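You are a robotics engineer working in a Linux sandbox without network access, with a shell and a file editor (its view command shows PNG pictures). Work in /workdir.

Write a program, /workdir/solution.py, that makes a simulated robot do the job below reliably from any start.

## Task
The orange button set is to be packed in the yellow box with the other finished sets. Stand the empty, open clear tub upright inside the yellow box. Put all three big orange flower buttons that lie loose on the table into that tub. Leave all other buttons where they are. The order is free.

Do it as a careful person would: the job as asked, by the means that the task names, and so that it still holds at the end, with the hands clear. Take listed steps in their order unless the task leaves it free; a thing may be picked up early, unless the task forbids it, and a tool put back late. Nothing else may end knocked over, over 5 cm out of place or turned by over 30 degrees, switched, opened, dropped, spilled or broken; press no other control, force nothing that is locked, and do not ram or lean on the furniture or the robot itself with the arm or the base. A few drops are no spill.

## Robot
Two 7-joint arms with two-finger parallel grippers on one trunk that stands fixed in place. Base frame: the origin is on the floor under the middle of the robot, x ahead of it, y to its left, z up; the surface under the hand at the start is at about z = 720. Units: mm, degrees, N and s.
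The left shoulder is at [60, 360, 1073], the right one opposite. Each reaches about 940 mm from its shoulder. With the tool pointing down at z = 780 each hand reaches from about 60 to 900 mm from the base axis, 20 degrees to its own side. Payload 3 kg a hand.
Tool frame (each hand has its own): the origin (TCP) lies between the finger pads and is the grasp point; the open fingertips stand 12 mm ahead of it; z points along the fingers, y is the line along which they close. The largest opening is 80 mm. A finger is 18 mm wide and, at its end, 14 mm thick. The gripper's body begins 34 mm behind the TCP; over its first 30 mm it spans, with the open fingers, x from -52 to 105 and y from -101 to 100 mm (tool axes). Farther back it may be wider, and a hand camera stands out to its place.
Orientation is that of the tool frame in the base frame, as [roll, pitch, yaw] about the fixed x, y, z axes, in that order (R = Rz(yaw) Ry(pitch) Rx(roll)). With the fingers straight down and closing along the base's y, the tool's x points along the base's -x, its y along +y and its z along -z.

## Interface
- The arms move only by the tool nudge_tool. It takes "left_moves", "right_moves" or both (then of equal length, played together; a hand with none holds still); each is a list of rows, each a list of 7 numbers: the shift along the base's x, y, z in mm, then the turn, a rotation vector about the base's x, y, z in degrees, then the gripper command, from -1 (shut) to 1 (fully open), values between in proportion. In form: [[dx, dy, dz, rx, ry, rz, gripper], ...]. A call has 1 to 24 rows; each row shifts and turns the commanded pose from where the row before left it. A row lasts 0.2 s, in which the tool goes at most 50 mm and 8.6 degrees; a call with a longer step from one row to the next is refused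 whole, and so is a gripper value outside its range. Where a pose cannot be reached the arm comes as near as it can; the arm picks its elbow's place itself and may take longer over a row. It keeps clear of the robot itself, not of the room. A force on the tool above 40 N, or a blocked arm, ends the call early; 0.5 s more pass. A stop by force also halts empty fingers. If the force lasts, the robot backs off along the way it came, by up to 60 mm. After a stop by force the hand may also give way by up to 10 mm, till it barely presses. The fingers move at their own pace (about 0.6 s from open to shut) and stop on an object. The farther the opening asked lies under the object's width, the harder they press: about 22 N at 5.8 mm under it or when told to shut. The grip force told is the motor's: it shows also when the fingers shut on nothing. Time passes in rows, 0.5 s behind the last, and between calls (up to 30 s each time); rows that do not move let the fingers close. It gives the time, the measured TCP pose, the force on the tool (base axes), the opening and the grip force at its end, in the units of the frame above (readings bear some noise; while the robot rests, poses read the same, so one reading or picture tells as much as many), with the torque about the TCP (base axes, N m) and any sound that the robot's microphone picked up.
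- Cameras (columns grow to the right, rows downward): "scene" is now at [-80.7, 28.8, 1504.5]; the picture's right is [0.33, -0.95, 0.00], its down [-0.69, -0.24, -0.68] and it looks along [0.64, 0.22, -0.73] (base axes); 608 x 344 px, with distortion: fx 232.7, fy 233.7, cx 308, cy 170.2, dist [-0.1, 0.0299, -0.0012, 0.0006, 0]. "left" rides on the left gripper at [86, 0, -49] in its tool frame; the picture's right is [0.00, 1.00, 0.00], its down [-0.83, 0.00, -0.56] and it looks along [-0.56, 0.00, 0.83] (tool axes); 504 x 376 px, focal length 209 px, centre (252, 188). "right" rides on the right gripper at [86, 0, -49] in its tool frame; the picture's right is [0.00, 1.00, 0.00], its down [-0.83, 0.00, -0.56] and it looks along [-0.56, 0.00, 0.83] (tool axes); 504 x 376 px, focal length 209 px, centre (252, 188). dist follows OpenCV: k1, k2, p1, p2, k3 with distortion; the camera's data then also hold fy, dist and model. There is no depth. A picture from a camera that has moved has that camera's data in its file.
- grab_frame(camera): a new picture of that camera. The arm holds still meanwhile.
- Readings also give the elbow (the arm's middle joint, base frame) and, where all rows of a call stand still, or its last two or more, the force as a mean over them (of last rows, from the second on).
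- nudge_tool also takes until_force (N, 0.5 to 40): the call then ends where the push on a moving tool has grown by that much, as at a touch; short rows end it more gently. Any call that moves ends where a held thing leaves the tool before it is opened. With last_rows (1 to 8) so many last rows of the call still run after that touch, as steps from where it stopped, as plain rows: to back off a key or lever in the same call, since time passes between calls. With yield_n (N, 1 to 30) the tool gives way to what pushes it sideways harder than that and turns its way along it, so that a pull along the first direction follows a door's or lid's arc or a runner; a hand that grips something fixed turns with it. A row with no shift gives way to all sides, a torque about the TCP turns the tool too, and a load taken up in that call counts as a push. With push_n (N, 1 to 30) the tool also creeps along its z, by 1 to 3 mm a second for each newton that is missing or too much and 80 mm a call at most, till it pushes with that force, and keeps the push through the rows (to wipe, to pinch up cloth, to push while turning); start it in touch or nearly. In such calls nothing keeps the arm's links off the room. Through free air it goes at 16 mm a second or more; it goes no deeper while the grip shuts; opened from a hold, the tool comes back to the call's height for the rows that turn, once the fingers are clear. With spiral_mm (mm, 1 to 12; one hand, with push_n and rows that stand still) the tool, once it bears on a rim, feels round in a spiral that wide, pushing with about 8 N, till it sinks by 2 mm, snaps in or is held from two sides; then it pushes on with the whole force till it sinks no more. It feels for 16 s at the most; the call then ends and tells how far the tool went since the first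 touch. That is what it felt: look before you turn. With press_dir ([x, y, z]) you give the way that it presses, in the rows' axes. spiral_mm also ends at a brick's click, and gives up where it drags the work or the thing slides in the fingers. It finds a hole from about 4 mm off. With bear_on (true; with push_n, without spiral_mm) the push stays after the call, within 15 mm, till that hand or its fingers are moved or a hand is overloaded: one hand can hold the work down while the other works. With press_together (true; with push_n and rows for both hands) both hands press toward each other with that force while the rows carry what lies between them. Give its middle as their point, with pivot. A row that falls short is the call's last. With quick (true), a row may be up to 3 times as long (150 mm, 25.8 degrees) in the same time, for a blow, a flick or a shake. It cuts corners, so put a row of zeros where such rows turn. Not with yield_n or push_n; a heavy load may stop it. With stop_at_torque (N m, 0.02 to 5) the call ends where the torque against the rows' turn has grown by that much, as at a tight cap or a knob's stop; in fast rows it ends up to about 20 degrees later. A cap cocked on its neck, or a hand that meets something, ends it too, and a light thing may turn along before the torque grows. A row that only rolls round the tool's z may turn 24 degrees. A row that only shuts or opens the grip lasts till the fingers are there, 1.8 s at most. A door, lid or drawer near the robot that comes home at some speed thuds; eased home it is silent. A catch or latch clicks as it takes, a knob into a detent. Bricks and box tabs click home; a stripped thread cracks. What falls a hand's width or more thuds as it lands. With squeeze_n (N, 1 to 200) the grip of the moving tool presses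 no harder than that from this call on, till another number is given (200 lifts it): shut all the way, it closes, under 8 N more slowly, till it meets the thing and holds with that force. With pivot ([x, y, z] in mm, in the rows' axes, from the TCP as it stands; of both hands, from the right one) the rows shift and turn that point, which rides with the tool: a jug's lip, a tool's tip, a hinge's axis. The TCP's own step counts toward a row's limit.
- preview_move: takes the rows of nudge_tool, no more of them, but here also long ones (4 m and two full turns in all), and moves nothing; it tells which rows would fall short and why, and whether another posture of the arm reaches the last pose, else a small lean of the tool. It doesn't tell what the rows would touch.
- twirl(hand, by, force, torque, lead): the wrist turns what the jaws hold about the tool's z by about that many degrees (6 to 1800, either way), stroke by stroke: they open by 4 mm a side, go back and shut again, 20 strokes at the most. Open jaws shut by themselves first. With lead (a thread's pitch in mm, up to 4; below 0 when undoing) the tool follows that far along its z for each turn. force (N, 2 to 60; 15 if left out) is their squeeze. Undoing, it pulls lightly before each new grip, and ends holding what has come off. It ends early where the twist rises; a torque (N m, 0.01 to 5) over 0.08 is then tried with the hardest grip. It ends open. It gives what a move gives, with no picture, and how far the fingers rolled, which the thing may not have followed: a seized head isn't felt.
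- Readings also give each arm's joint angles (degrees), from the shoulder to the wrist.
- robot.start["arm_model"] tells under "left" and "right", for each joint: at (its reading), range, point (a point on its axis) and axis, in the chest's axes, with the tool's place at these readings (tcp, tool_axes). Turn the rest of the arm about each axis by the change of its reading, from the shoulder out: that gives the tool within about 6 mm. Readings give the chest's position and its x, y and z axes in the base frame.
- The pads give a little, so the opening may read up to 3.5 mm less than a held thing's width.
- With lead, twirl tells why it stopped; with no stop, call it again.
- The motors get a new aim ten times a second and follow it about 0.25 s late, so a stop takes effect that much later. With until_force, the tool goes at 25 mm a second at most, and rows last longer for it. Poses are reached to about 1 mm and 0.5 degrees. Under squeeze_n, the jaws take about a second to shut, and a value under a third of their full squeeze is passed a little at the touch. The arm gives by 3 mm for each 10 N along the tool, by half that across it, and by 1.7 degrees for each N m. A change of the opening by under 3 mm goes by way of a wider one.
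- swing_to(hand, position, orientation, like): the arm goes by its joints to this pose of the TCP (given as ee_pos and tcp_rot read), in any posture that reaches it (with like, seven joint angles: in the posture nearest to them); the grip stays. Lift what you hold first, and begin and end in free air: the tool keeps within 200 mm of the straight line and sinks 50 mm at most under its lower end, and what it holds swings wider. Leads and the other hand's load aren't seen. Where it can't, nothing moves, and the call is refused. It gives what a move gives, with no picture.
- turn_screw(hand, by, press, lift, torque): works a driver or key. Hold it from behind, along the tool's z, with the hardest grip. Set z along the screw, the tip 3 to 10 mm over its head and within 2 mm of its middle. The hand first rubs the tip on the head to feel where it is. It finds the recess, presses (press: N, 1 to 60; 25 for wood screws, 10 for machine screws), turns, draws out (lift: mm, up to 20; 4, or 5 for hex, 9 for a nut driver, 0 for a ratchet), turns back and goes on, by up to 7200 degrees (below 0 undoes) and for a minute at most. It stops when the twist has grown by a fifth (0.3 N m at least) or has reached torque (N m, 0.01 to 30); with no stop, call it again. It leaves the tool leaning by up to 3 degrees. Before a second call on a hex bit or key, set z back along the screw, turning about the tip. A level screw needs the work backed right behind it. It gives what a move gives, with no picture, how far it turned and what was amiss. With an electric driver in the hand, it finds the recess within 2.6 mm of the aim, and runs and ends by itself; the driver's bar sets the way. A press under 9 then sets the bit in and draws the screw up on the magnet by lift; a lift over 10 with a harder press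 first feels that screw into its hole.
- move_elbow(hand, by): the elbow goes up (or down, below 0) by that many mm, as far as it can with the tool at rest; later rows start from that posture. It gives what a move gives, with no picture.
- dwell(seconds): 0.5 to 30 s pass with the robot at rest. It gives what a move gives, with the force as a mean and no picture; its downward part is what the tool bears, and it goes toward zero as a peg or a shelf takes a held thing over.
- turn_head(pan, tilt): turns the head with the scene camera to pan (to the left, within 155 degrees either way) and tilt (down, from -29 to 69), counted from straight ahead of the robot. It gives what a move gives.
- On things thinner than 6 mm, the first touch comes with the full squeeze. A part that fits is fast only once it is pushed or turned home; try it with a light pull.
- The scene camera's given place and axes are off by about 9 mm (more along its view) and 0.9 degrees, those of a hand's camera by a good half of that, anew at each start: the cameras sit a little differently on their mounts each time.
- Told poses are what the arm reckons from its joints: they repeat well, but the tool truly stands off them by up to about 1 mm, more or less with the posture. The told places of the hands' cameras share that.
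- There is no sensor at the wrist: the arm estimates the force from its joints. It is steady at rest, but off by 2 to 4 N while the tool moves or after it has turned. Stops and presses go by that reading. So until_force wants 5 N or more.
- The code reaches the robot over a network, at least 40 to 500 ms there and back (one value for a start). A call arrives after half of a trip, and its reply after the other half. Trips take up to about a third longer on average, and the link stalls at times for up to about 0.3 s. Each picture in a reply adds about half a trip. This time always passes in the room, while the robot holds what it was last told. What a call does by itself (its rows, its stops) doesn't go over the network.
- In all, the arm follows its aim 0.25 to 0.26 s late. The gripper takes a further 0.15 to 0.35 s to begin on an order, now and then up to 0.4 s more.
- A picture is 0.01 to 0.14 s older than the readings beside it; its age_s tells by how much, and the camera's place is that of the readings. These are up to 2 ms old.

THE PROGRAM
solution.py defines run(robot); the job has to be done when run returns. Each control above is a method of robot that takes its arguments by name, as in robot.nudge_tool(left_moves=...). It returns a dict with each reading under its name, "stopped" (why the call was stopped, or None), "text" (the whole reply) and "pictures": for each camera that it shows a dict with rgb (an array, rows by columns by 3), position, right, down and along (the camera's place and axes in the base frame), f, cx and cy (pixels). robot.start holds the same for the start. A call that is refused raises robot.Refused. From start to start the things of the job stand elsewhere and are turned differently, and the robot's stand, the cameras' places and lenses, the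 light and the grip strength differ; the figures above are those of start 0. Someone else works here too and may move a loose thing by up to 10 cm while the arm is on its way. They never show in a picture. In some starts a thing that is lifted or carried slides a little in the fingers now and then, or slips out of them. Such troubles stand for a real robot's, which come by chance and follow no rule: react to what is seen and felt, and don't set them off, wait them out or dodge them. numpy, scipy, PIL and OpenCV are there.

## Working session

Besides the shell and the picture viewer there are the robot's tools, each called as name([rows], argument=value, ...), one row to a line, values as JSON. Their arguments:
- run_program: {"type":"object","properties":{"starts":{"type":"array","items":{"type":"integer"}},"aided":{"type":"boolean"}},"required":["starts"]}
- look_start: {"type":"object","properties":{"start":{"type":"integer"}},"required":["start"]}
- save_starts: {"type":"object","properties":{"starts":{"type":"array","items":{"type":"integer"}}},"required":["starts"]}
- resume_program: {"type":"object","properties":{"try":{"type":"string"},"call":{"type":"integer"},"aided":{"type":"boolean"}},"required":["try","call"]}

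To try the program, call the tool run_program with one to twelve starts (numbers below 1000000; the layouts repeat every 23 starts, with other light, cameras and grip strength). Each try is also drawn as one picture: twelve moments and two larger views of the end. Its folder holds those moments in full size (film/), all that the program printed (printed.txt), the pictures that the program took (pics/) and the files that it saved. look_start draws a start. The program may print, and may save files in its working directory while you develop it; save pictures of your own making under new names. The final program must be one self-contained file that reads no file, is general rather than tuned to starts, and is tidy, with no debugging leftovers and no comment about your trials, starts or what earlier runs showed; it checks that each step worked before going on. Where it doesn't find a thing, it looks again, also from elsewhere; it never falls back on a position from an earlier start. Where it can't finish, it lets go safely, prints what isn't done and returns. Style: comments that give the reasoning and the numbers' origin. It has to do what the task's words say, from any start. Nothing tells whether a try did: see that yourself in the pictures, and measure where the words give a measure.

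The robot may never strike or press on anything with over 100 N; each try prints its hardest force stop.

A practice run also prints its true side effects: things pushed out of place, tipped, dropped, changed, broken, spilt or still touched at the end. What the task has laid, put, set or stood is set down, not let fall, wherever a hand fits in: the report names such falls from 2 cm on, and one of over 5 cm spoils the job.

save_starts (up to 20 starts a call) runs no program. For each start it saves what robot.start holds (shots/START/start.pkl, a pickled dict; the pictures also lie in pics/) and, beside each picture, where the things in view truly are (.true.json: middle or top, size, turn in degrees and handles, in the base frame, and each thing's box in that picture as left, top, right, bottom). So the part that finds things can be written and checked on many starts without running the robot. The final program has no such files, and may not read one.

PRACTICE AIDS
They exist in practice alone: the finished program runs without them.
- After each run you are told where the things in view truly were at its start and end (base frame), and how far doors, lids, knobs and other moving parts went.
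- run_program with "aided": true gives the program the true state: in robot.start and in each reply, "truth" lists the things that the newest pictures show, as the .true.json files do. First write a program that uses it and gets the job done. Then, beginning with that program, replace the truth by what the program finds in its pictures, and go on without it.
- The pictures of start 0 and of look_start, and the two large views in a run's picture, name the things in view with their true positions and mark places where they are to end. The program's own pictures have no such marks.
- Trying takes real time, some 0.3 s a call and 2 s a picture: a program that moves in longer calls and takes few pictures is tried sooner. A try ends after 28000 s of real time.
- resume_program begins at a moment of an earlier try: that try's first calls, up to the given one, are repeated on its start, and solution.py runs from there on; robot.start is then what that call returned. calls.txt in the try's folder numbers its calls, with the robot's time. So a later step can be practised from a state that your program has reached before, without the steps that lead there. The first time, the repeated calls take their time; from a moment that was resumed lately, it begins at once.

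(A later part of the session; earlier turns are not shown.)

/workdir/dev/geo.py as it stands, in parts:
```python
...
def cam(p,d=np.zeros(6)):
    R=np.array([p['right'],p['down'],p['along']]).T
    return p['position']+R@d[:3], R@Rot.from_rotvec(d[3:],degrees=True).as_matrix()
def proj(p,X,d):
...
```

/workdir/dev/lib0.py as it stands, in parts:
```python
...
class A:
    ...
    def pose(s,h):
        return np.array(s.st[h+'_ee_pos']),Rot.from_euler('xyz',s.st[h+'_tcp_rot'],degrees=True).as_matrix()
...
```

View /workdir/dev/a.png

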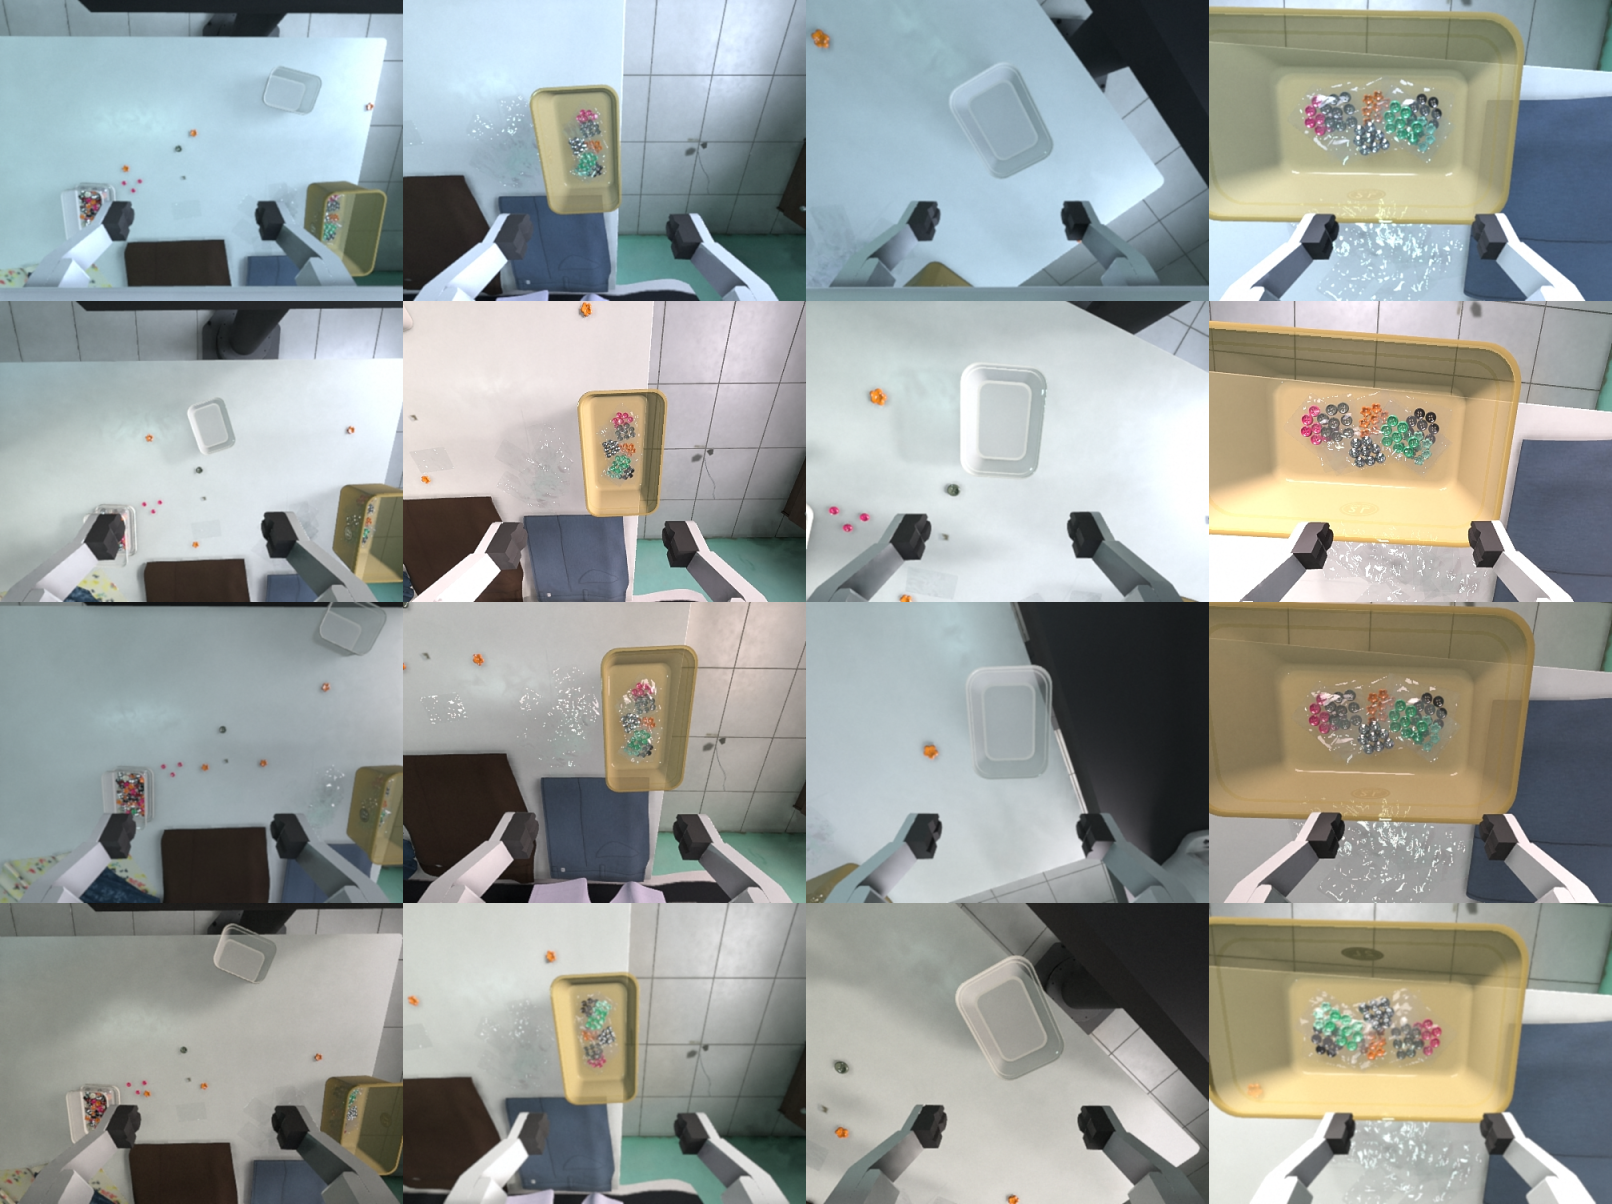

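```bash
cd /workdir; mkdir -p src; cat > src/1_vision.py <<'E'
# ---------------------------------------------------------------- geometry

def unit(deg):
    """Level unit vector at this heading."""
    return np.array([np.cos(np.radians(deg)), np.sin(np.radians(deg)), 0.0])


def fold(deg, period=360.0):
    """The angle brought into -period/2 .. period/2."""
    return (deg + period / 2) % period - period / 2


def rounded_rect(length, width, radius, z, spacing=4.0):
    """Points and tangents round a level rounded rectangle whose length lies along x."""
    a, b = length / 2 - radius, width / 2 - radius
    corners = [(a, b), (-a, b), (-a, -b), (a, -b)]
    points, tangents = [], []
    for k, (cx, cy) in enumerate(corners):
        n = max(2, round(np.pi / 2 * radius / spacing))
        for t in 90 * k + 90 * (np.arange(n) + 0.5) / n:
            points.append([cx, cy, z] + radius * unit(t))
            tangents.append(unit(t + 90))
        side = np.array([*np.subtract(corners[(k + 1) % 4], (cx, cy)), 0.0])
        n = max(1, round(np.linalg.norm(side) / spacing))
        for s in (np.arange(n) + 0.5) / n:
            points.append([cx, cy, z] + radius * unit(90 * k + 90) + s * side)
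            tangents.append(unit(90 * k + 180))
    return np.array(points), np.array(tangents)


def outside_by(points, pose, length, width, radius):
    """Level distance of points from a rounded rectangle at pose; below 0 inside it."""
    d = np.atleast_2d(points)[:, :2] - pose[:2]
    u = np.abs(d @ unit(pose[3])[:2]) - (length / 2 - radius)
    v = np.abs(d @ unit(pose[3] + 90)[:2]) - (width / 2 - radius)
    return np.hypot(np.maximum(u, 0), np.maximum(v, 0)) + np.minimum(np.maximum(u, v), 0) - radius


def thing_axes(poses):
    """Axes of a tub or box. Its pose: foot's middle x, y, z, heading of its length, pitch, roll."""
    return Rotation.from_euler("ZYX", np.asarray(poses)[..., 3:6], degrees=True).as_matrix()


def tilt_of(pose):
    return float(np.degrees(np.arccos(min(1.0, thing_axes(pose)[2, 2]))))


def tool_axes(yaw, pitch=0.0, roll=0.0):
    """Tool axes: straight down with the camera behind the heading yaw, then leant about y and x."""
    return STRAIGHT_DOWN @ Rotation.from_euler("ZYX", [-yaw, pitch, roll], degrees=True).as_matrix()


# ---------------------------------------------------------------- pictures

def blur(image, sigma):
    return cv2.GaussianBlur(image, (0, 0), sigma)


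def edge_field(image, sigma, faintest):
    """Edge direction as a doubled-angle vector of length 0 (nothing) to 1 (a clear edge).

    The clear tub shows as faint light or dark lines, so neither an edge's sign nor its strength
    counts, once it stands out from the grain (three times the median) and from `faintest`.
    """
    image = np.atleast_3d(blur(image, 0.7))
    gy, gx = np.gradient(image, axis=(0, 1))
    xx, yy, xy = (blur((a * b).mean(2), sigma) for a, b in ((gx, gx), (gy, gy), (gx, gy)))
    floor = max(3 * np.median(xx + yy), faintest ** 2)
    return np.dstack([xx - yy, 2 * xy]) / (xx + yy + floor)[..., None]


class View:
    """One picture of a hand camera. `mount` is that camera's shared correction (mm, degrees)."""

    def __init__(self, picture, hand, mount, opening):
        self.hand, self.mount = hand, mount
        self.told_place = np.array(picture["position"], float)
        self.told_axes = np.array([picture["right"], picture["down"], picture["along"]], float).T
        self.f, self.centre = picture["f"], np.array([picture["cx"], picture["cy"]], float)
        rgb = np.asarray(picture["rgb"], np.float32)
        self.free = self._free_of_fingers(rgb.shape[:2], opening)
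        # Table and floor are grey, so the brighter, nearly colourless pixels give the white point.
        pixels = rgb[self.free][::7]
        level = pixels.mean(1)
        grey = (np.ptp(pixels, axis=1) < 0.28 * level) & (level > np.percentile(level, 35))
        self.rgb = rgb / np.median(pixels[grey] if grey.sum() > 200 else pixels, axis=0).clip(10)
        r, g, b = cv2.split(self.rgb)
        self.yellow = (np.minimum(r, g) - b) / (np.maximum(r, g) + 0.1)
        self._fields = {}

    def _free_of_fingers(self, shape, opening):
        """Pixels that are sure not to show the hand itself, with 5 mm to spare for the mount."""
        own = np.zeros(shape, np.uint8)
        for side in (-1, 1):
            corners = [[x, side * (opening / 2 + y), z] for x in (-13, 13)
                       for y, z in ((-5, 16), (18, 16), (-5, -40), (36, -40))]
            q = (np.array(corners) - CAMERA_PLACE) @ CAMERA_AXES
            uv = self.centre + self.f * q[:, :2] / q[:, 2:]
            cv2.fillConvexPoly(own, cv2.convexHull(uv.astype(np.int32)), 1)
        own[-30:] = 1
        return own == 0

    def frame(self, mount=None):
        mount = self.mount if mount is None else mount
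        turn = Rotation.from_rotvec(mount[3:], degrees=True).as_matrix()
        return self.told_place + self.told_axes @ mount[:3], self.told_axes @ turn

    def project(self, points, mount=None):
        """Pixels of base-frame points; those behind the camera land far outside the picture."""
        place, axes = self.frame(mount)
        q = (np.asarray(points, float) - place) @ axes
        return self.centre + self.f * q[..., :2] / np.maximum(q[..., 2:], 1.0)

    def on_plane(self, pixels, z):
        place, axes = self.frame()
        q = (np.asarray(pixels, float) - self.centre) / self.f
        rays = q @ axes[:, :2].T + axes[:, 2]
        return place + rays * (z - place[2]) / np.minimum(rays[..., 2:], -1e-3)

    def sample(self, image, pixels):
        """The image at these pixels (rows x columns x 2); 0 outside the picture."""
        return cv2.remap(image, pixels.astype(np.float32), None, cv2.INTER_LINEAR)

    def sees(self, points):
        pixels = self.project(np.atleast_2d(points))[None]
        return self.sample(self.free.astype(np.float32), pixels)[0] > 0.99

    def field(self, shape, sigma):
        key = (shape.yellow, sigma)
        if key not in self._fields:
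            image = self.yellow if shape.yellow else self.rgb
            self._fields[key] = edge_field(image, sigma, shape.faintest) * self.free[..., None]
        return self._fields[key]


def plane_grid(low, high, step, z):
    """Points of a level plane: rows run along x, columns along y."""
    x, y = np.meshgrid(np.arange(low[0], high[0], step), np.arange(low[1], high[1], step), indexing="ij")
    return np.dstack([x, y, np.full_like(x, z, dtype=float)])


# ---------------------------------------------------------------- buttons

Spot = namedtuple("Spot", "pixel place size orange crowd")


def find_spots(view, z):
    """Button-sized coloured spots, placed on the plane z.

    size is the diameter of a disc of the same area. crowd is the share of coloured or dark pixels
    13 to 28 mm from the middle: small for a loose button, large in a heap or in the yellow box.
    """
    r, g, b = cv2.split(view.rgb)
    redness = (r - np.minimum(g, b)) / (r + 0.15)
    seeds = (redness > 0.3) & (r - g > 0.3 * (r - b)) & (r > 0.3)
    seeds = cv2.morphologyEx(seeds.astype(np.uint8), cv2.MORPH_CLOSE, np.ones((3, 3), np.uint8))
    count, labels, stats, middles = cv2.connectedComponentsWithStats(seeds)
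    spots = []
    for k in range(1, count):
        place = view.on_plane(middles[k], z)
        if stats[k, 4] < 5 or not (WORK_LOW < place[:2]).all() or not (place[:2] < WORK_HIGH).all():
            continue
        # Seen from above at 0.5 mm a cell, the spot keeps its true shape and size.
        grid = plane_grid(place - 30, place + 30, 0.5, z)
        pixels = view.project(grid)
        radius = np.linalg.norm(grid - place, axis=2)
        free = view.sample(view.free.astype(np.float32), pixels) > 0.99
        if not free[radius < 11].all():
            continue
        patch = view.sample(view.rgb, pixels)
        red = patch[..., 0] - patch[..., 1:].min(2)
        # Half the peak is where a blurred edge truly lies; the hull fills in the glints.
        core = (red > 0.5 * np.percentile(red[radius < 6], 80)) & (radius < 13)
        if core.sum() < 20:
            continue
        hull = cv2.moments(cv2.convexHull(np.argwhere(core).astype(np.int32)))
        if hull["m00"] < 20:
            continue
        middle = grid[0, 0] + 0.5 * np.array([hull["m10"], hull["m01"], 0.0]) / hull["m00"]
        mean = patch[core].mean(0)
        hue = (mean[1] - mean[2]) / max(mean[0] - mean[2], 1e-3)
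        ring = patch[(radius > 13) & (radius < 28) & free]
        colour = np.ptp(ring, axis=1) / (ring.max(1) + 0.15)
        crowd = float(np.mean((colour > 0.22) | (ring.max(1) < 0.4))) if len(ring) else 1.0
        spots.append(Spot(view.project(middle), middle, np.sqrt(hull["m00"] / np.pi),
                          ORANGE_HUE[0] < hue < ORANGE_HUE[1], crowd))
    return spots
E
cat > src/0_head.py <<'E'
from collections import namedtuple

import cv2
import numpy as np
from scipy.optimize import least_squares
from scipy.spatial.transform import Rotation

STRAIGHT_DOWN = np.diag([-1.0, 1.0, -1.0])
CAMERA_PLACE = np.array([86.0, 0.0, -49.0])
CAMERA_AXES = np.array([[0.0, 1.0, 0.0], [-0.828, 0.0, -0.561], [-0.561, 0.0, 0.828]]).T
WORK_LOW, WORK_HIGH = np.array([120.0, -640.0]), np.array([900.0, 400.0])
ORANGE_HUE = (0.15, 0.65)

E
cat > dev/load.py <<'E'
import glob, pickle, numpy as np
def source(*parts):
    g={}; exec(compile(''.join(open(f'/workdir/src/{p}.py').read() for p in parts),'src','exec'),g); return g
def logs(pat='runs/011_*'):
    return {d.split('start')[-1]:pickle.load(open(d+'/log.pkl','rb')) for d in sorted(glob.glob('/workdir/'+pat))}
def truths(L,name):
    return np.unique([t['centre']+[t['yaw']] for e in L for t in e[3] if t['name'].startswith(name) and 'centre' in t],axis=0)
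E
cat > dev/t_spots.py <<'E'
from load import *; import time
globals().update(source('0_head','1_vision'))
good=[];bad=[];miss=0;t0=time.time();n=0
for s,L in logs().items():
    B=truths(L,'20 mm')[:,:3]; box=truths(L,'yellow box')[0]
    for tag,c,p,T,st in L:
        if c=='scene': continue
        v=View(p,c,np.zeros(6),80); S=find_spots(v,722); n+=1; hit=set()
        for q in S:
            d=np.linalg.norm(B-q.place,axis=1)
            if d.min()<20: good.append([q.size,q.orange,q.crowd,d.min(),np.linalg.norm(v.told_place-q.place)]); hit.add(d.argmin())
            elif q.orange and q.size>12 and q.crowd<.55: bad.append((s,tag,c,q.place.round(),round(q.size,1),round(q.crowd,2)))
            if d.min()<20 and (not q.orange or q.crowd>.2 or not 16<q.size<22): print('odd',s,tag,c,q.place.round(),round(q.size,1),q.orange,round(q.crowd,2),round(good[-1][-1]))
        for j,b in enumerate(B):
            if j not in hit and v.sees(b+np.array([[14,0,0],[-14,0,0],[0,14,0],[0,-14,0]])).all(): print('miss',s,tag,c,b,round(np.linalg.norm(v.told_place-b)))
print((time.time()-t0)/n); g=np.array(good); print(len(g),np.percentile(g,[0,5,50,95,100],axis=0).round(2))
print(len(bad)); [print(b) for b in bad[:25]]
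E
cd dev; python t_spots.py
```

```text
odd 1 start right [ 448. -263.  722.] 15.1 True 0.0 418
odd 1 start right [ 536. -433.  722.] 15.2 True 0.0 396
odd 1 s1 left [382. 163. 722.] 15.5 True 0.0 399
odd 1 s1 right [ 443. -259.  722.] 14.5 True 0.0 400
odd 1 s1 right [ 531. -429.  722.] 14.8 True 0.0 458
odd 1 s2 right [ 449. -259.  722.] 15.4 True 0.0 358
odd 1 s2 right [ 537. -428.  722.] 14.8 True 0.0 373
odd 1 c1 right [ 529. -431.  722.] 15.7 True 0.0 206
odd 1 c2 right [ 533. -432.  722.] 15.9 True 0.0 193
odd 1 c2 right [ 448. -268.  722.] 15.5 True 0.0 267
miss 1 tub left [ 441. -252.  722.] 322
odd 11 start right [ 538. -130.  722.] 15.8 True 0.0 361
odd 11 s1 left [216.   4. 722.] 15.1 True 0.0 458
odd 11 s1 left [318. 111. 722.] 14.3 True 0.0 407
odd 11 s1 left [ 537. -122.  722.] 15.3 True 0.0 495
odd 11 s1 right [212.  -2. 722.] 15.6 True 0.0 500
odd 11 s1 right [314. 106. 722.] 16.0 True 0.0 533
odd 11 s1 right [ 530. -130.  722.] 15.0 True 0.0 432
odd 11 s2 left [ 541. -122.  722.] 15.9 True 0.0 429
odd 11 s2 right [ 536. -133.  722.] 15.0 True 0.0 365
odd 11 c2 right [ 536. -134.  722.] 15.7 True 0.0 191
odd 11 c2 left [210.   5. 722.] 15.8 True 0.0 194
odd 14 start left [502.  41. 722.] 15.7 True 0.0 358
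odd 14 start right [493.  44. 722.] 13.9 True 0.0 586
odd 14 start right [ 569. -235.  722.] 15.6 True 0.0 462
odd 14 start right [ 591. -381.  722.] 15.2 True 0.07 450
odd 14 s1 left [500.  42. 722.] 14.7 True 0.0 422
odd 14 s1 left [ 576. -233.  722.] 15.4 True 0.0 573
odd 14 s1 right [494.  44. 722.] 15.3 True 0.0 497
odd 14 s1 right [ 569. -235.  722.] 14.9 True 0.0 432
odd 14 s1 right [ 591. -381.  722.] 14.4 True 0.08 463
odd 14 s2 left [504.  43. 722.] 15.2 True 0.0 358
odd 14 s2 right [494.  44. 722.] 15.6 True 0.0 467
odd 14 s2 right [ 590. -406.  722.] 11.0 False 0.12 364
odd 14 s2 right [ 594. -382.  722.] 15.5 True 0.07 356
odd 14 c1 right [ 573. -235.  722.] 15.9 True 0.0 204
odd 14 c1 right [ 591. -402.  722.] 12.0 False 0.16 290
odd 14 c2 right [ 569. -240.  722.] 16.0 True 0.0 192
odd 14 c1 left [502.  34. 722.] 15.9 True 0.0 209
odd 14 c2 left [499.  42. 722.] 15.8 True 0.0 195
odd 14 box2 left [504.  35. 722.] 25.7 True 1.0 276
odd 3 s1 left [239. -50. 722.] 15.9 True 0.0 469
odd 3 s1 left [375. 135. 722.] 14.6 True 0.0 399
odd 3 s1 left [438. -85. 722.] 15.1 True 0.0 458
odd 3 s1 right [254. -56. 722.] 14.8 True 0.0 461
odd 3 s1 right [383. 128. 722.] 12.6 True 0.0 542
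odd 3 s1 right [448. -88. 722.] 15.3 True 0.0 428
odd 3 s2 right [455. -93. 722.] 15.2 True 0.0 399
odd 3 c1 right [449. -83. 722.] 15.7 True 0.0 206
odd 3 c2 right [258. -52. 722.] 15.6 True 0.3 267
odd 3 c2 right [446. -84. 722.] 15.4 True 0.0 192
odd 3 tub right [448. -74. 722.] 15.6 True 0.0 225
odd 3 tub right [386. 134. 722.] 15.1 True 0.0 246
odd 3 c2 left [237. -48. 722.] 16.0 True 0.0 193
miss 3 tub left [382. 141. 722.] 240
odd 3 box1 left [381. 147. 722.] 15.5 True 0.0 321
odd 3 box3 left [380. 146. 722.] 15.6 True 0.0 254
miss 4 start left [ 744. -253.  722.] 561
odd 4 start right [ 745. -258.  722.] 15.2 True 0.0 438
odd 4 s1 right [431. 113. 722.] 12.4 True 0.0 532
odd 4 s1 right [ 451. -366.  722.] 15.8 True 0.0 420
odd 4 s1 right [ 748. -258.  722.] 15.0 True 0.0 529
odd 4 s2 right [ 745. -259.  722.] 15.2 True 0.0 382
miss 4 c1 left [ 449. -358.  722.] 589
odd 6 start right [513. -86. 722.] 15.5 True 0.0 377
odd 6 start right [ 523. -230.  722.] 15.9 True 0.0 322
odd 6 s1 left [335.  38. 722.] 15.9 True 0.0 416
odd 6 s1 right [512. -89. 722.] 15.1 True 0.0 440
odd 6 s1 right [ 523. -233.  722.] 15.4 True 0.0 416
odd 6 s2 right [ 523. -231.  722.] 15.9 True 0.0 344
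odd 7 start left [434. -66. 722.] 15.6 True 0.0 432
odd 7 start left [ 511. -143.  722.] 14.8 True 0.0 474
odd 7 start right [432. -71. 722.] 14.7 True 0.0 398
odd 7 start right [ 509. -148.  722.] 14.7 True 0.0 385
odd 7 s1 left [430. -69. 722.] 14.3 True 0.0 451
odd 7 s1 left [ 432. -238.  722.] 15.4 True 0.0 551
odd 7 s1 left [ 507. -147.  722.] 14.8 True 0.0 502
odd 7 s1 right [430. -70. 722.] 14.8 True 0.0 434
odd 7 s1 right [ 433. -240.  722.] 15.6 True 0.0 399
odd 7 s1 right [ 508. -148.  722.] 15.1 True 0.0 422
odd 7 s2 left [ 511. -142.  722.] 15.2 True 0.0 445
odd 7 s2 right [ 511. -147.  722.] 15.5 True 0.0 365
odd 7 c1 left [430. -72. 722.] 15.4 True 0.0 208
odd 7 c1 left [ 506. -148.  722.] 15.9 True 0.0 260
odd 7 c2 left [429. -71. 722.] 15.5 True 0.0 194
odd 7 tub left [435. -69. 722.] 15.8 True 0.0 231
odd 7 tub left [ 511. -145.  722.] 15.5 True 0.0 241
odd 9 start right [ 351. -131.  722.] 15.6 True 0.0 350
odd 9 s1 left [ 332. -200.  722.] 15.7 True 0.0 528
odd 9 s1 left [ 359. -117.  722.] 14.3 True 0.0 476
odd 9 s1 left [405.  82. 722.] 14.9 True 0.0 402
odd 9 s1 right [ 326. -215.  722.] 14.9 True 0.0 405
odd 9 s1 right [ 351. -129.  722.] 15.0 True 0.0 415
odd 9 s1 right [395.  73. 722.] 14.5 True 0.0 506
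odd 9 box1 left [413.  75. 722.] 15.9 True 0.0 339
0.04562158385912577
166 [[1.1010e+01 0.0000e+00 0.0000e+00 3.0000e-01 1.9136e+02]
 [1.4450e+01 1.0000e+00 0.0000e+00 1.3300e+00 1.9420e+02]
 [1.5910e+01 1.0000e+00 0.0000e+00 6.0800e+00 3.6033e+02]
 [1.7260e+01 1.0000e+00 7.0000e-02 1.4210e+01 5.5505e+02]
 [2.5660e+01 1.0000e+00 1.0000e+00 1.9460e+01 5.9862e+02]]
93
('1', 'start', 'left', array([679., 122., 722.]), np.float64(25.3), 0.5)
('1', 'start', 'right', array([ 599., -519.,  722.]), np.float64(12.7), 0.27)
('1', 'start', 'right', array([ 609., -493.,  722.]), np.float64(15.1), 0.17)
('1', 'start', 'right', array([ 670., -554.,  722.]), np.float64(15.6), 0.19)
('1', 's1', 'left', array([679., 121., 722.]), np.float64(25.1), 0.5)
('1', 's2', 'left', array([675., 121., 722.]), np.float64(24.9), 0.4)
('1', 's2', 'right', array([ 665., -554.,  722.]), np.float64(14.3), 0.21)
('1', 's2', 'right', array([ 670., -520.,  722.]), np.float64(18.9), 0.44)
('1', 'c1', 'right', array([ 668., -524.,  722.]), np.float64(19.6), 0.49)
('1', 'c1', 'right', array([ 663., -556.,  722.]), np.float64(16.2), 0.23)
('1', 'c2', 'right', array([ 666., -551.,  722.]), np.float64(15.6), 0.09)
('1', 'box1', 'left', array([666., 122., 722.]), np.float64(24.8), 0.34)
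('1', 'box2', 'left', array([665., 126., 722.]), np.float64(21.1), 0.12)
('1', 'box2', 'left', array([661., 116., 722.]), np.float64(19.8), 0.24)
('1', 'box3', 'left', array([666., 123., 722.]), np.float64(24.4), 0.14)
('1', 'box3', 'left', array([667., 112., 722.]), np.float64(21.8), 0.31)
('11', 'start', 'left', array([614., 175., 722.]), np.float64(24.6), 0.43)
('11', 'start', 'left', array([620., 226., 722.]), np.float64(25.0), 0.47)
('11', 'start', 'right', array([ 547., -409.,  722.]), np.float64(16.2), 0.41)
('11', 'start', 'right', array([ 583., -445.,  722.]), np.float64(23.5), 0.44)
('11', 'start', 'right', array([ 874., -410.,  722.]), np.float64(24.1), 0.4)
('11', 's1', 'left', array([616., 227., 722.]), np.float64(25.1), 0.47)
('11', 's1', 'right', array([ 540., -408.,  722.]), np.float64(20.5), 0.39)
('11', 's1', 'right', array([ 547., -385.,  722.]), np.float64(12.2), 0.3)
('11', 's2', 'left', array([618., 226., 722.]), np.float64(25.3), 0.48)
```

```bash
cd /workdir/dev; cat > t_look.py <<'E'
from load import *
globals().update(source('0_head','1_vision'))
LL=logs(); ims=[]
def get(s,tag,c): return [e for e in LL[s] if e[0]==tag and e[1]==c][0]
for s,tag in (('1','c2'),('1','c1'),('11','s2'),('14','c1')):
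    v=View(get(s,tag,'right')[2],'right',np.zeros(6),80)
    c={'1':(625,-505),'11':(575,-405),'14':(625,-505)}[s]
    g=plane_grid(np.array(c)-100,np.array(c)+100,.5,722)
    ims.append((v.sample(v.rgb,v.project(g))*190).clip(0,255).astype(np.uint8)[:,:,::-1])
top=np.hstack(ims)
L=pickle.load(open('/workdir/runs/003_start0/log.pkl','rb')); ims=[]
for k in (9,10):
    v=View(L[k][1]['pictures']['left'],'left',np.zeros(6),80); S=2
    im=cv2.resize(L[k][1]['pictures']['left']['rgb'][:,:,::-1],None,fx=S,fy=S,interpolation=cv2.INTER_CUBIC)
    for ring,col in ((rounded_rect(222,134,25,82,8),(0,0,255)),(rounded_rect(190,104,15,1,8),(255,0,0))):
        for u in v.project(ring[0]@thing_axes([0,0,0,4,0,0]).T+[642,171,720]): cv2.circle(im,tuple(((u+.5)*S-.5).round().astype(int)),2,col,-1)
    ims.append(im[170:600,100:900])
cv2.imwrite('a.png',np.vstack([top,np.hstack(ims)]))
E
python t_look.py
```

```text
(no output)
```

View /workdir/dev/a.png

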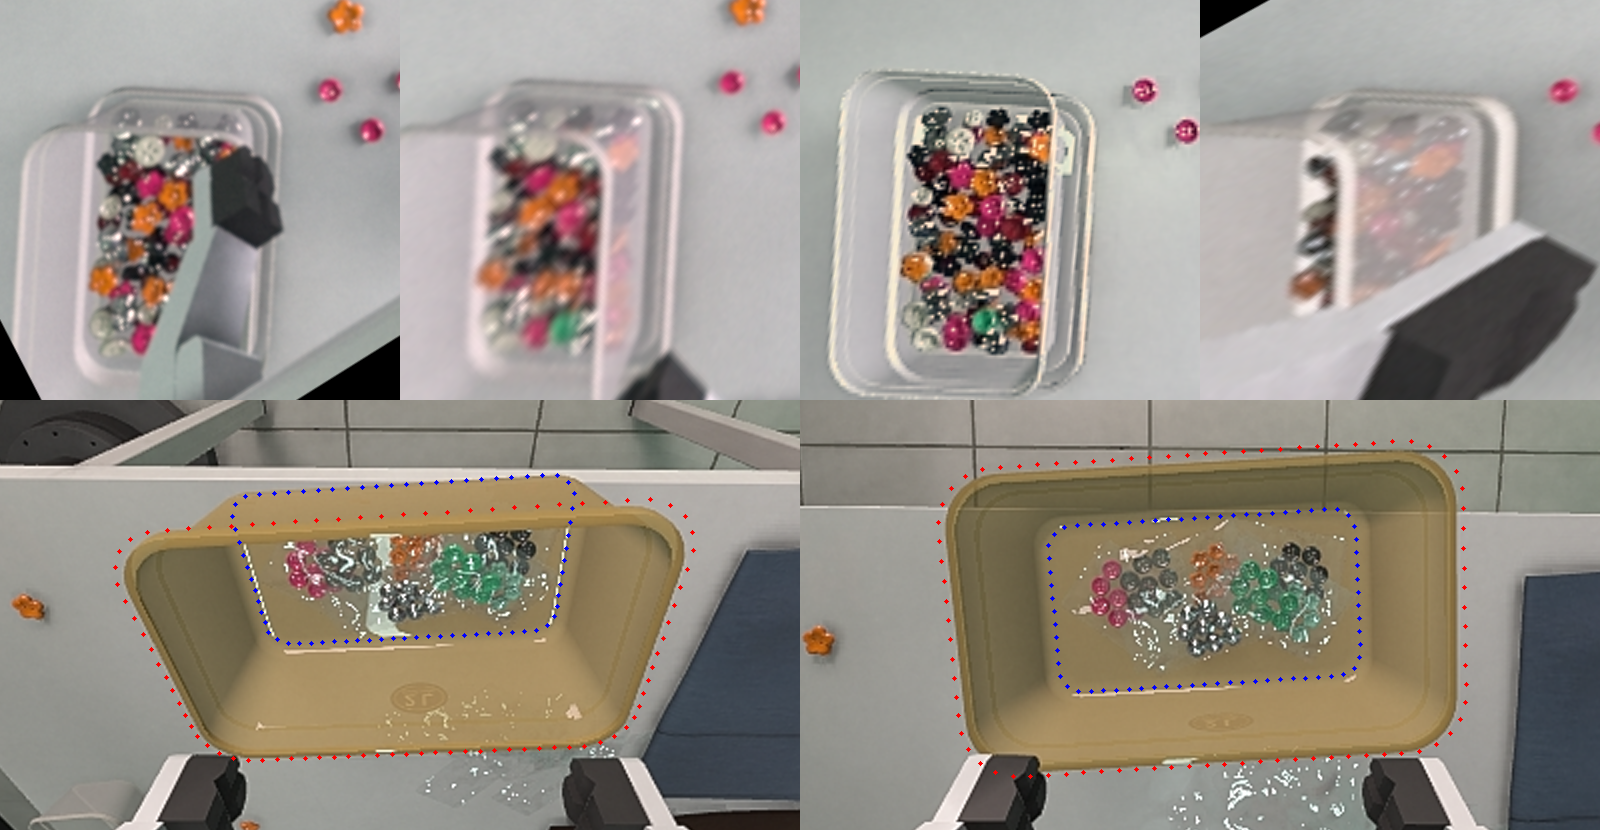

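```bash
cd /workdir; ls . src dev runs; cat src/0_head.py; cat src/1_vision.py
```

```text
.:
dev
pics
runs
shots
solution.py
src
start0

dev:
a.png
b.png
collect.py
exp_place.py
geo.py
lib0.py
load.py
m0.png
m1.png
m2.png
mk.sh
ml.py
mont.py
mp.py
pile.py
summ.py
t_look.py
t_spots.py
z.png
z.py

runs:
003_start0
004_start0
005_start0
006_start0
007_start0
008_start0
009_start0
010_start0
011_start1
011_start11
011_start14
011_start3
011_start4
011_start6
011_start7
011_start9

src:
0_head.py
1_vision.py
from collections import namedtuple

import cv2
import numpy as np
from scipy.optimize import least_squares
from scipy.spatial.transform import Rotation

STRAIGHT_DOWN = np.diag([-1.0, 1.0, -1.0])
CAMERA_PLACE = np.array([86.0, 0.0, -49.0])
CAMERA_AXES = np.array([[0.0, 1.0, 0.0], [-0.828, 0.0, -0.561], [-0.561, 0.0, 0.828]]).T
WORK_LOW, WORK_HIGH = np.array([120.0, -640.0]), np.array([900.0, 400.0])
ORANGE_HUE = (0.15, 0.65)

# ---------------------------------------------------------------- geometry

def unit(deg):
    """Level unit vector at this heading."""
    return np.array([np.cos(np.radians(deg)), np.sin(np.radians(deg)), 0.0])


def fold(deg, period=360.0):
    """The angle brought into -period/2 .. period/2."""
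    return (deg + period / 2) % period - period / 2


def rounded_rect(length, width, radius, z, spacing=4.0):
    """Points and tangents round a level rounded rectangle whose length lies along x."""
    a, b = length / 2 - radius, width / 2 - radius
    corners = [(a, b), (-a, b), (-a, -b), (a, -b)]
    points, tangents = [], []
    for k, (cx, cy) in enumerate(corners):
        n = max(2, round(np.pi / 2 * radius / spacing))
        for t in 90 * k + 90 * (np.arange(n) + 0.5) / n:
            points.append([cx, cy, z] + radius * unit(t))
            tangents.append(unit(t + 90))
        side = np.array([*np.subtract(corners[(k + 1) % 4], (cx, cy)), 0.0])
        n = max(1, round(np.linalg.norm(side) / spacing))
        for s in (np.arange(n) + 0.5) / n:
            points.append([cx, cy, z] + radius * unit(90 * k + 90) + s * side)
            tangents.append(unit(90 * k + 180))
    return np.array(points), np.array(tangents)


def outside_by(points, pose, length, width, radius):
    """Level distance of points from a rounded rectangle at pose; below 0 inside it."""
    d = np.atleast_2d(points)[:, :2] - pose[:2]
    u = np.abs(d @ unit(pose[3])[:2]) - (length / 2 - radius)
    v = np.abs(d @ unit(pose[3] + 90)[:2]) - (width / 2 - radius)
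    return np.hypot(np.maximum(u, 0), np.maximum(v, 0)) + np.minimum(np.maximum(u, v), 0) - radius


def thing_axes(poses):
    """Axes of a tub or box. Its pose: foot's middle x, y, z, heading of its length, pitch, roll."""
    return Rotation.from_euler("ZYX", np.asarray(poses)[..., 3:6], degrees=True).as_matrix()


def tilt_of(pose):
    return float(np.degrees(np.arccos(min(1.0, thing_axes(pose)[2, 2]))))


def tool_axes(yaw, pitch=0.0, roll=0.0):
    """Tool axes: straight down with the camera behind the heading yaw, then leant about y and x."""
    return STRAIGHT_DOWN @ Rotation.from_euler("ZYX", [-yaw, pitch, roll], degrees=True).as_matrix()


# ---------------------------------------------------------------- pictures

def blur(image, sigma):
    return cv2.GaussianBlur(image, (0, 0), sigma)


def edge_field(image, sigma, faintest):
    """Edge direction as a doubled-angle vector of length 0 (nothing) to 1 (a clear edge).

    The clear tub shows as faint light or dark lines, so neither an edge's sign nor its strength
    counts, once it stands out from the grain (three times the median) and from `faintest`.
    """
    image = np.atleast_3d(blur(image, 0.7))
    gy, gx = np.gradient(image, axis=(0, 1))
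    xx, yy, xy = (blur((a * b).mean(2), sigma) for a, b in ((gx, gx), (gy, gy), (gx, gy)))
    floor = max(3 * np.median(xx + yy), faintest ** 2)
    return np.dstack([xx - yy, 2 * xy]) / (xx + yy + floor)[..., None]


class View:
    """One picture of a hand camera. `mount` is that camera's shared correction (mm, degrees)."""

    def __init__(self, picture, hand, mount, opening):
        self.hand, self.mount = hand, mount
        self.told_place = np.array(picture["position"], float)
        self.told_axes = np.array([picture["right"], picture["down"], picture["along"]], float).T
        self.f, self.centre = picture["f"], np.array([picture["cx"], picture["cy"]], float)
        rgb = np.asarray(picture["rgb"], np.float32)
        self.free = self._free_of_fingers(rgb.shape[:2], opening)
        # Table and floor are grey, so the brighter, nearly colourless pixels give the white point.
        pixels = rgb[self.free][::7]
        level = pixels.mean(1)
        grey = (np.ptp(pixels, axis=1) < 0.28 * level) & (level > np.percentile(level, 35))
        self.rgb = rgb / np.median(pixels[grey] if grey.sum() > 200 else pixels, axis=0).clip(10)
        r, g, b = cv2.split(self.rgb)
        self.yellow = (np.minimum(r, g) - b) / (np.maximum(r, g) + 0.1)
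        self._fields = {}

    def _free_of_fingers(self, shape, opening):
        """Pixels that are sure not to show the hand itself, with 5 mm to spare for the mount."""
        own = np.zeros(shape, np.uint8)
        for side in (-1, 1):
            corners = [[x, side * (opening / 2 + y), z] for x in (-13, 13)
                       for y, z in ((-5, 16), (18, 16), (-5, -40), (36, -40))]
            q = (np.array(corners) - CAMERA_PLACE) @ CAMERA_AXES
            uv = self.centre + self.f * q[:, :2] / q[:, 2:]
            cv2.fillConvexPoly(own, cv2.convexHull(uv.astype(np.int32)), 1)
        own[-30:] = 1
        return own == 0

    def frame(self, mount=None):
        mount = self.mount if mount is None else mount
        turn = Rotation.from_rotvec(mount[3:], degrees=True).as_matrix()
        return self.told_place + self.told_axes @ mount[:3], self.told_axes @ turn

    def project(self, points, mount=None):
        """Pixels of base-frame points; those behind the camera land far outside the picture."""
        place, axes = self.frame(mount)
        q = (np.asarray(points, float) - place) @ axes
        return self.centre + self.f * q[..., :2] / np.maximum(q[..., 2:], 1.0)

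    def on_plane(self, pixels, z):
        place, axes = self.frame()
        q = (np.asarray(pixels, float) - self.centre) / self.f
        rays = q @ axes[:, :2].T + axes[:, 2]
        return place + rays * (z - place[2]) / np.minimum(rays[..., 2:], -1e-3)

    def sample(self, image, pixels):
        """The image at these pixels (rows x columns x 2); 0 outside the picture."""
        return cv2.remap(image, pixels.astype(np.float32), None, cv2.INTER_LINEAR)

    def sees(self, points):
        pixels = self.project(np.atleast_2d(points))[None]
        return self.sample(self.free.astype(np.float32), pixels)[0] > 0.99

    def field(self, shape, sigma):
        key = (shape.yellow, sigma)
        if key not in self._fields:
            image = self.yellow if shape.yellow else self.rgb
            self._fields[key] = edge_field(image, sigma, shape.faintest) * self.free[..., None]
        return self._fields[key]


def plane_grid(low, high, step, z):
    """Points of a level plane: rows run along x, columns along y."""
    x, y = np.meshgrid(np.arange(low[0], high[0], step), np.arange(low[1], high[1], step), indexing="ij")
    return np.dstack([x, y, np.full_like(x, z, dtype=float)])


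# ---------------------------------------------------------------- buttons

Spot = namedtuple("Spot", "pixel place size orange crowd")


def find_spots(view, z):
    """Button-sized coloured spots, placed on the plane z.

    size is the diameter of a disc of the same area. crowd is the share of coloured or dark pixels
    13 to 28 mm from the middle: small for a loose button, large in a heap or in the yellow box.
    """
    r, g, b = cv2.split(view.rgb)
    redness = (r - np.minimum(g, b)) / (r + 0.15)
    seeds = (redness > 0.3) & (r - g > 0.3 * (r - b)) & (r > 0.3)
    seeds = cv2.morphologyEx(seeds.astype(np.uint8), cv2.MORPH_CLOSE, np.ones((3, 3), np.uint8))
    count, labels, stats, middles = cv2.connectedComponentsWithStats(seeds)
    spots = []
    for k in range(1, count):
        place = view.on_plane(middles[k], z)
        if stats[k, 4] < 5 or not (WORK_LOW < place[:2]).all() or not (place[:2] < WORK_HIGH).all():
            continue
        # Seen from above at 0.5 mm a cell, the spot keeps its true shape and size.
        grid = plane_grid(place - 30, place + 30, 0.5, z)
        pixels = view.project(grid)
        radius = np.linalg.norm(grid - place, axis=2)
        free = view.sample(view.free.astype(np.float32), pixels) > 0.99
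        if not free[radius < 11].all():
            continue
        patch = view.sample(view.rgb, pixels)
        red = patch[..., 0] - patch[..., 1:].min(2)
        # Half the peak is where a blurred edge truly lies; the hull fills in the glints.
        core = (red > 0.5 * np.percentile(red[radius < 6], 80)) & (radius < 13)
        if core.sum() < 20:
            continue
        hull = cv2.moments(cv2.convexHull(np.argwhere(core).astype(np.int32)))
        if hull["m00"] < 20:
            continue
        middle = grid[0, 0] + 0.5 * np.array([hull["m10"], hull["m01"], 0.0]) / hull["m00"]
        mean = patch[core].mean(0)
        hue = (mean[1] - mean[2]) / max(mean[0] - mean[2], 1e-3)
        ring = patch[(radius > 13) & (radius < 28) & free]
        colour = np.ptp(ring, axis=1) / (ring.max(1) + 0.15)
        crowd = float(np.mean((colour > 0.22) | (ring.max(1) < 0.4))) if len(ring) else 1.0
        spots.append(Spot(view.project(middle), middle, np.sqrt(hull["m00"] / np.pi),
                          ORANGE_HUE[0] < hue < ORANGE_HUE[1], crowd))
    return spots
```

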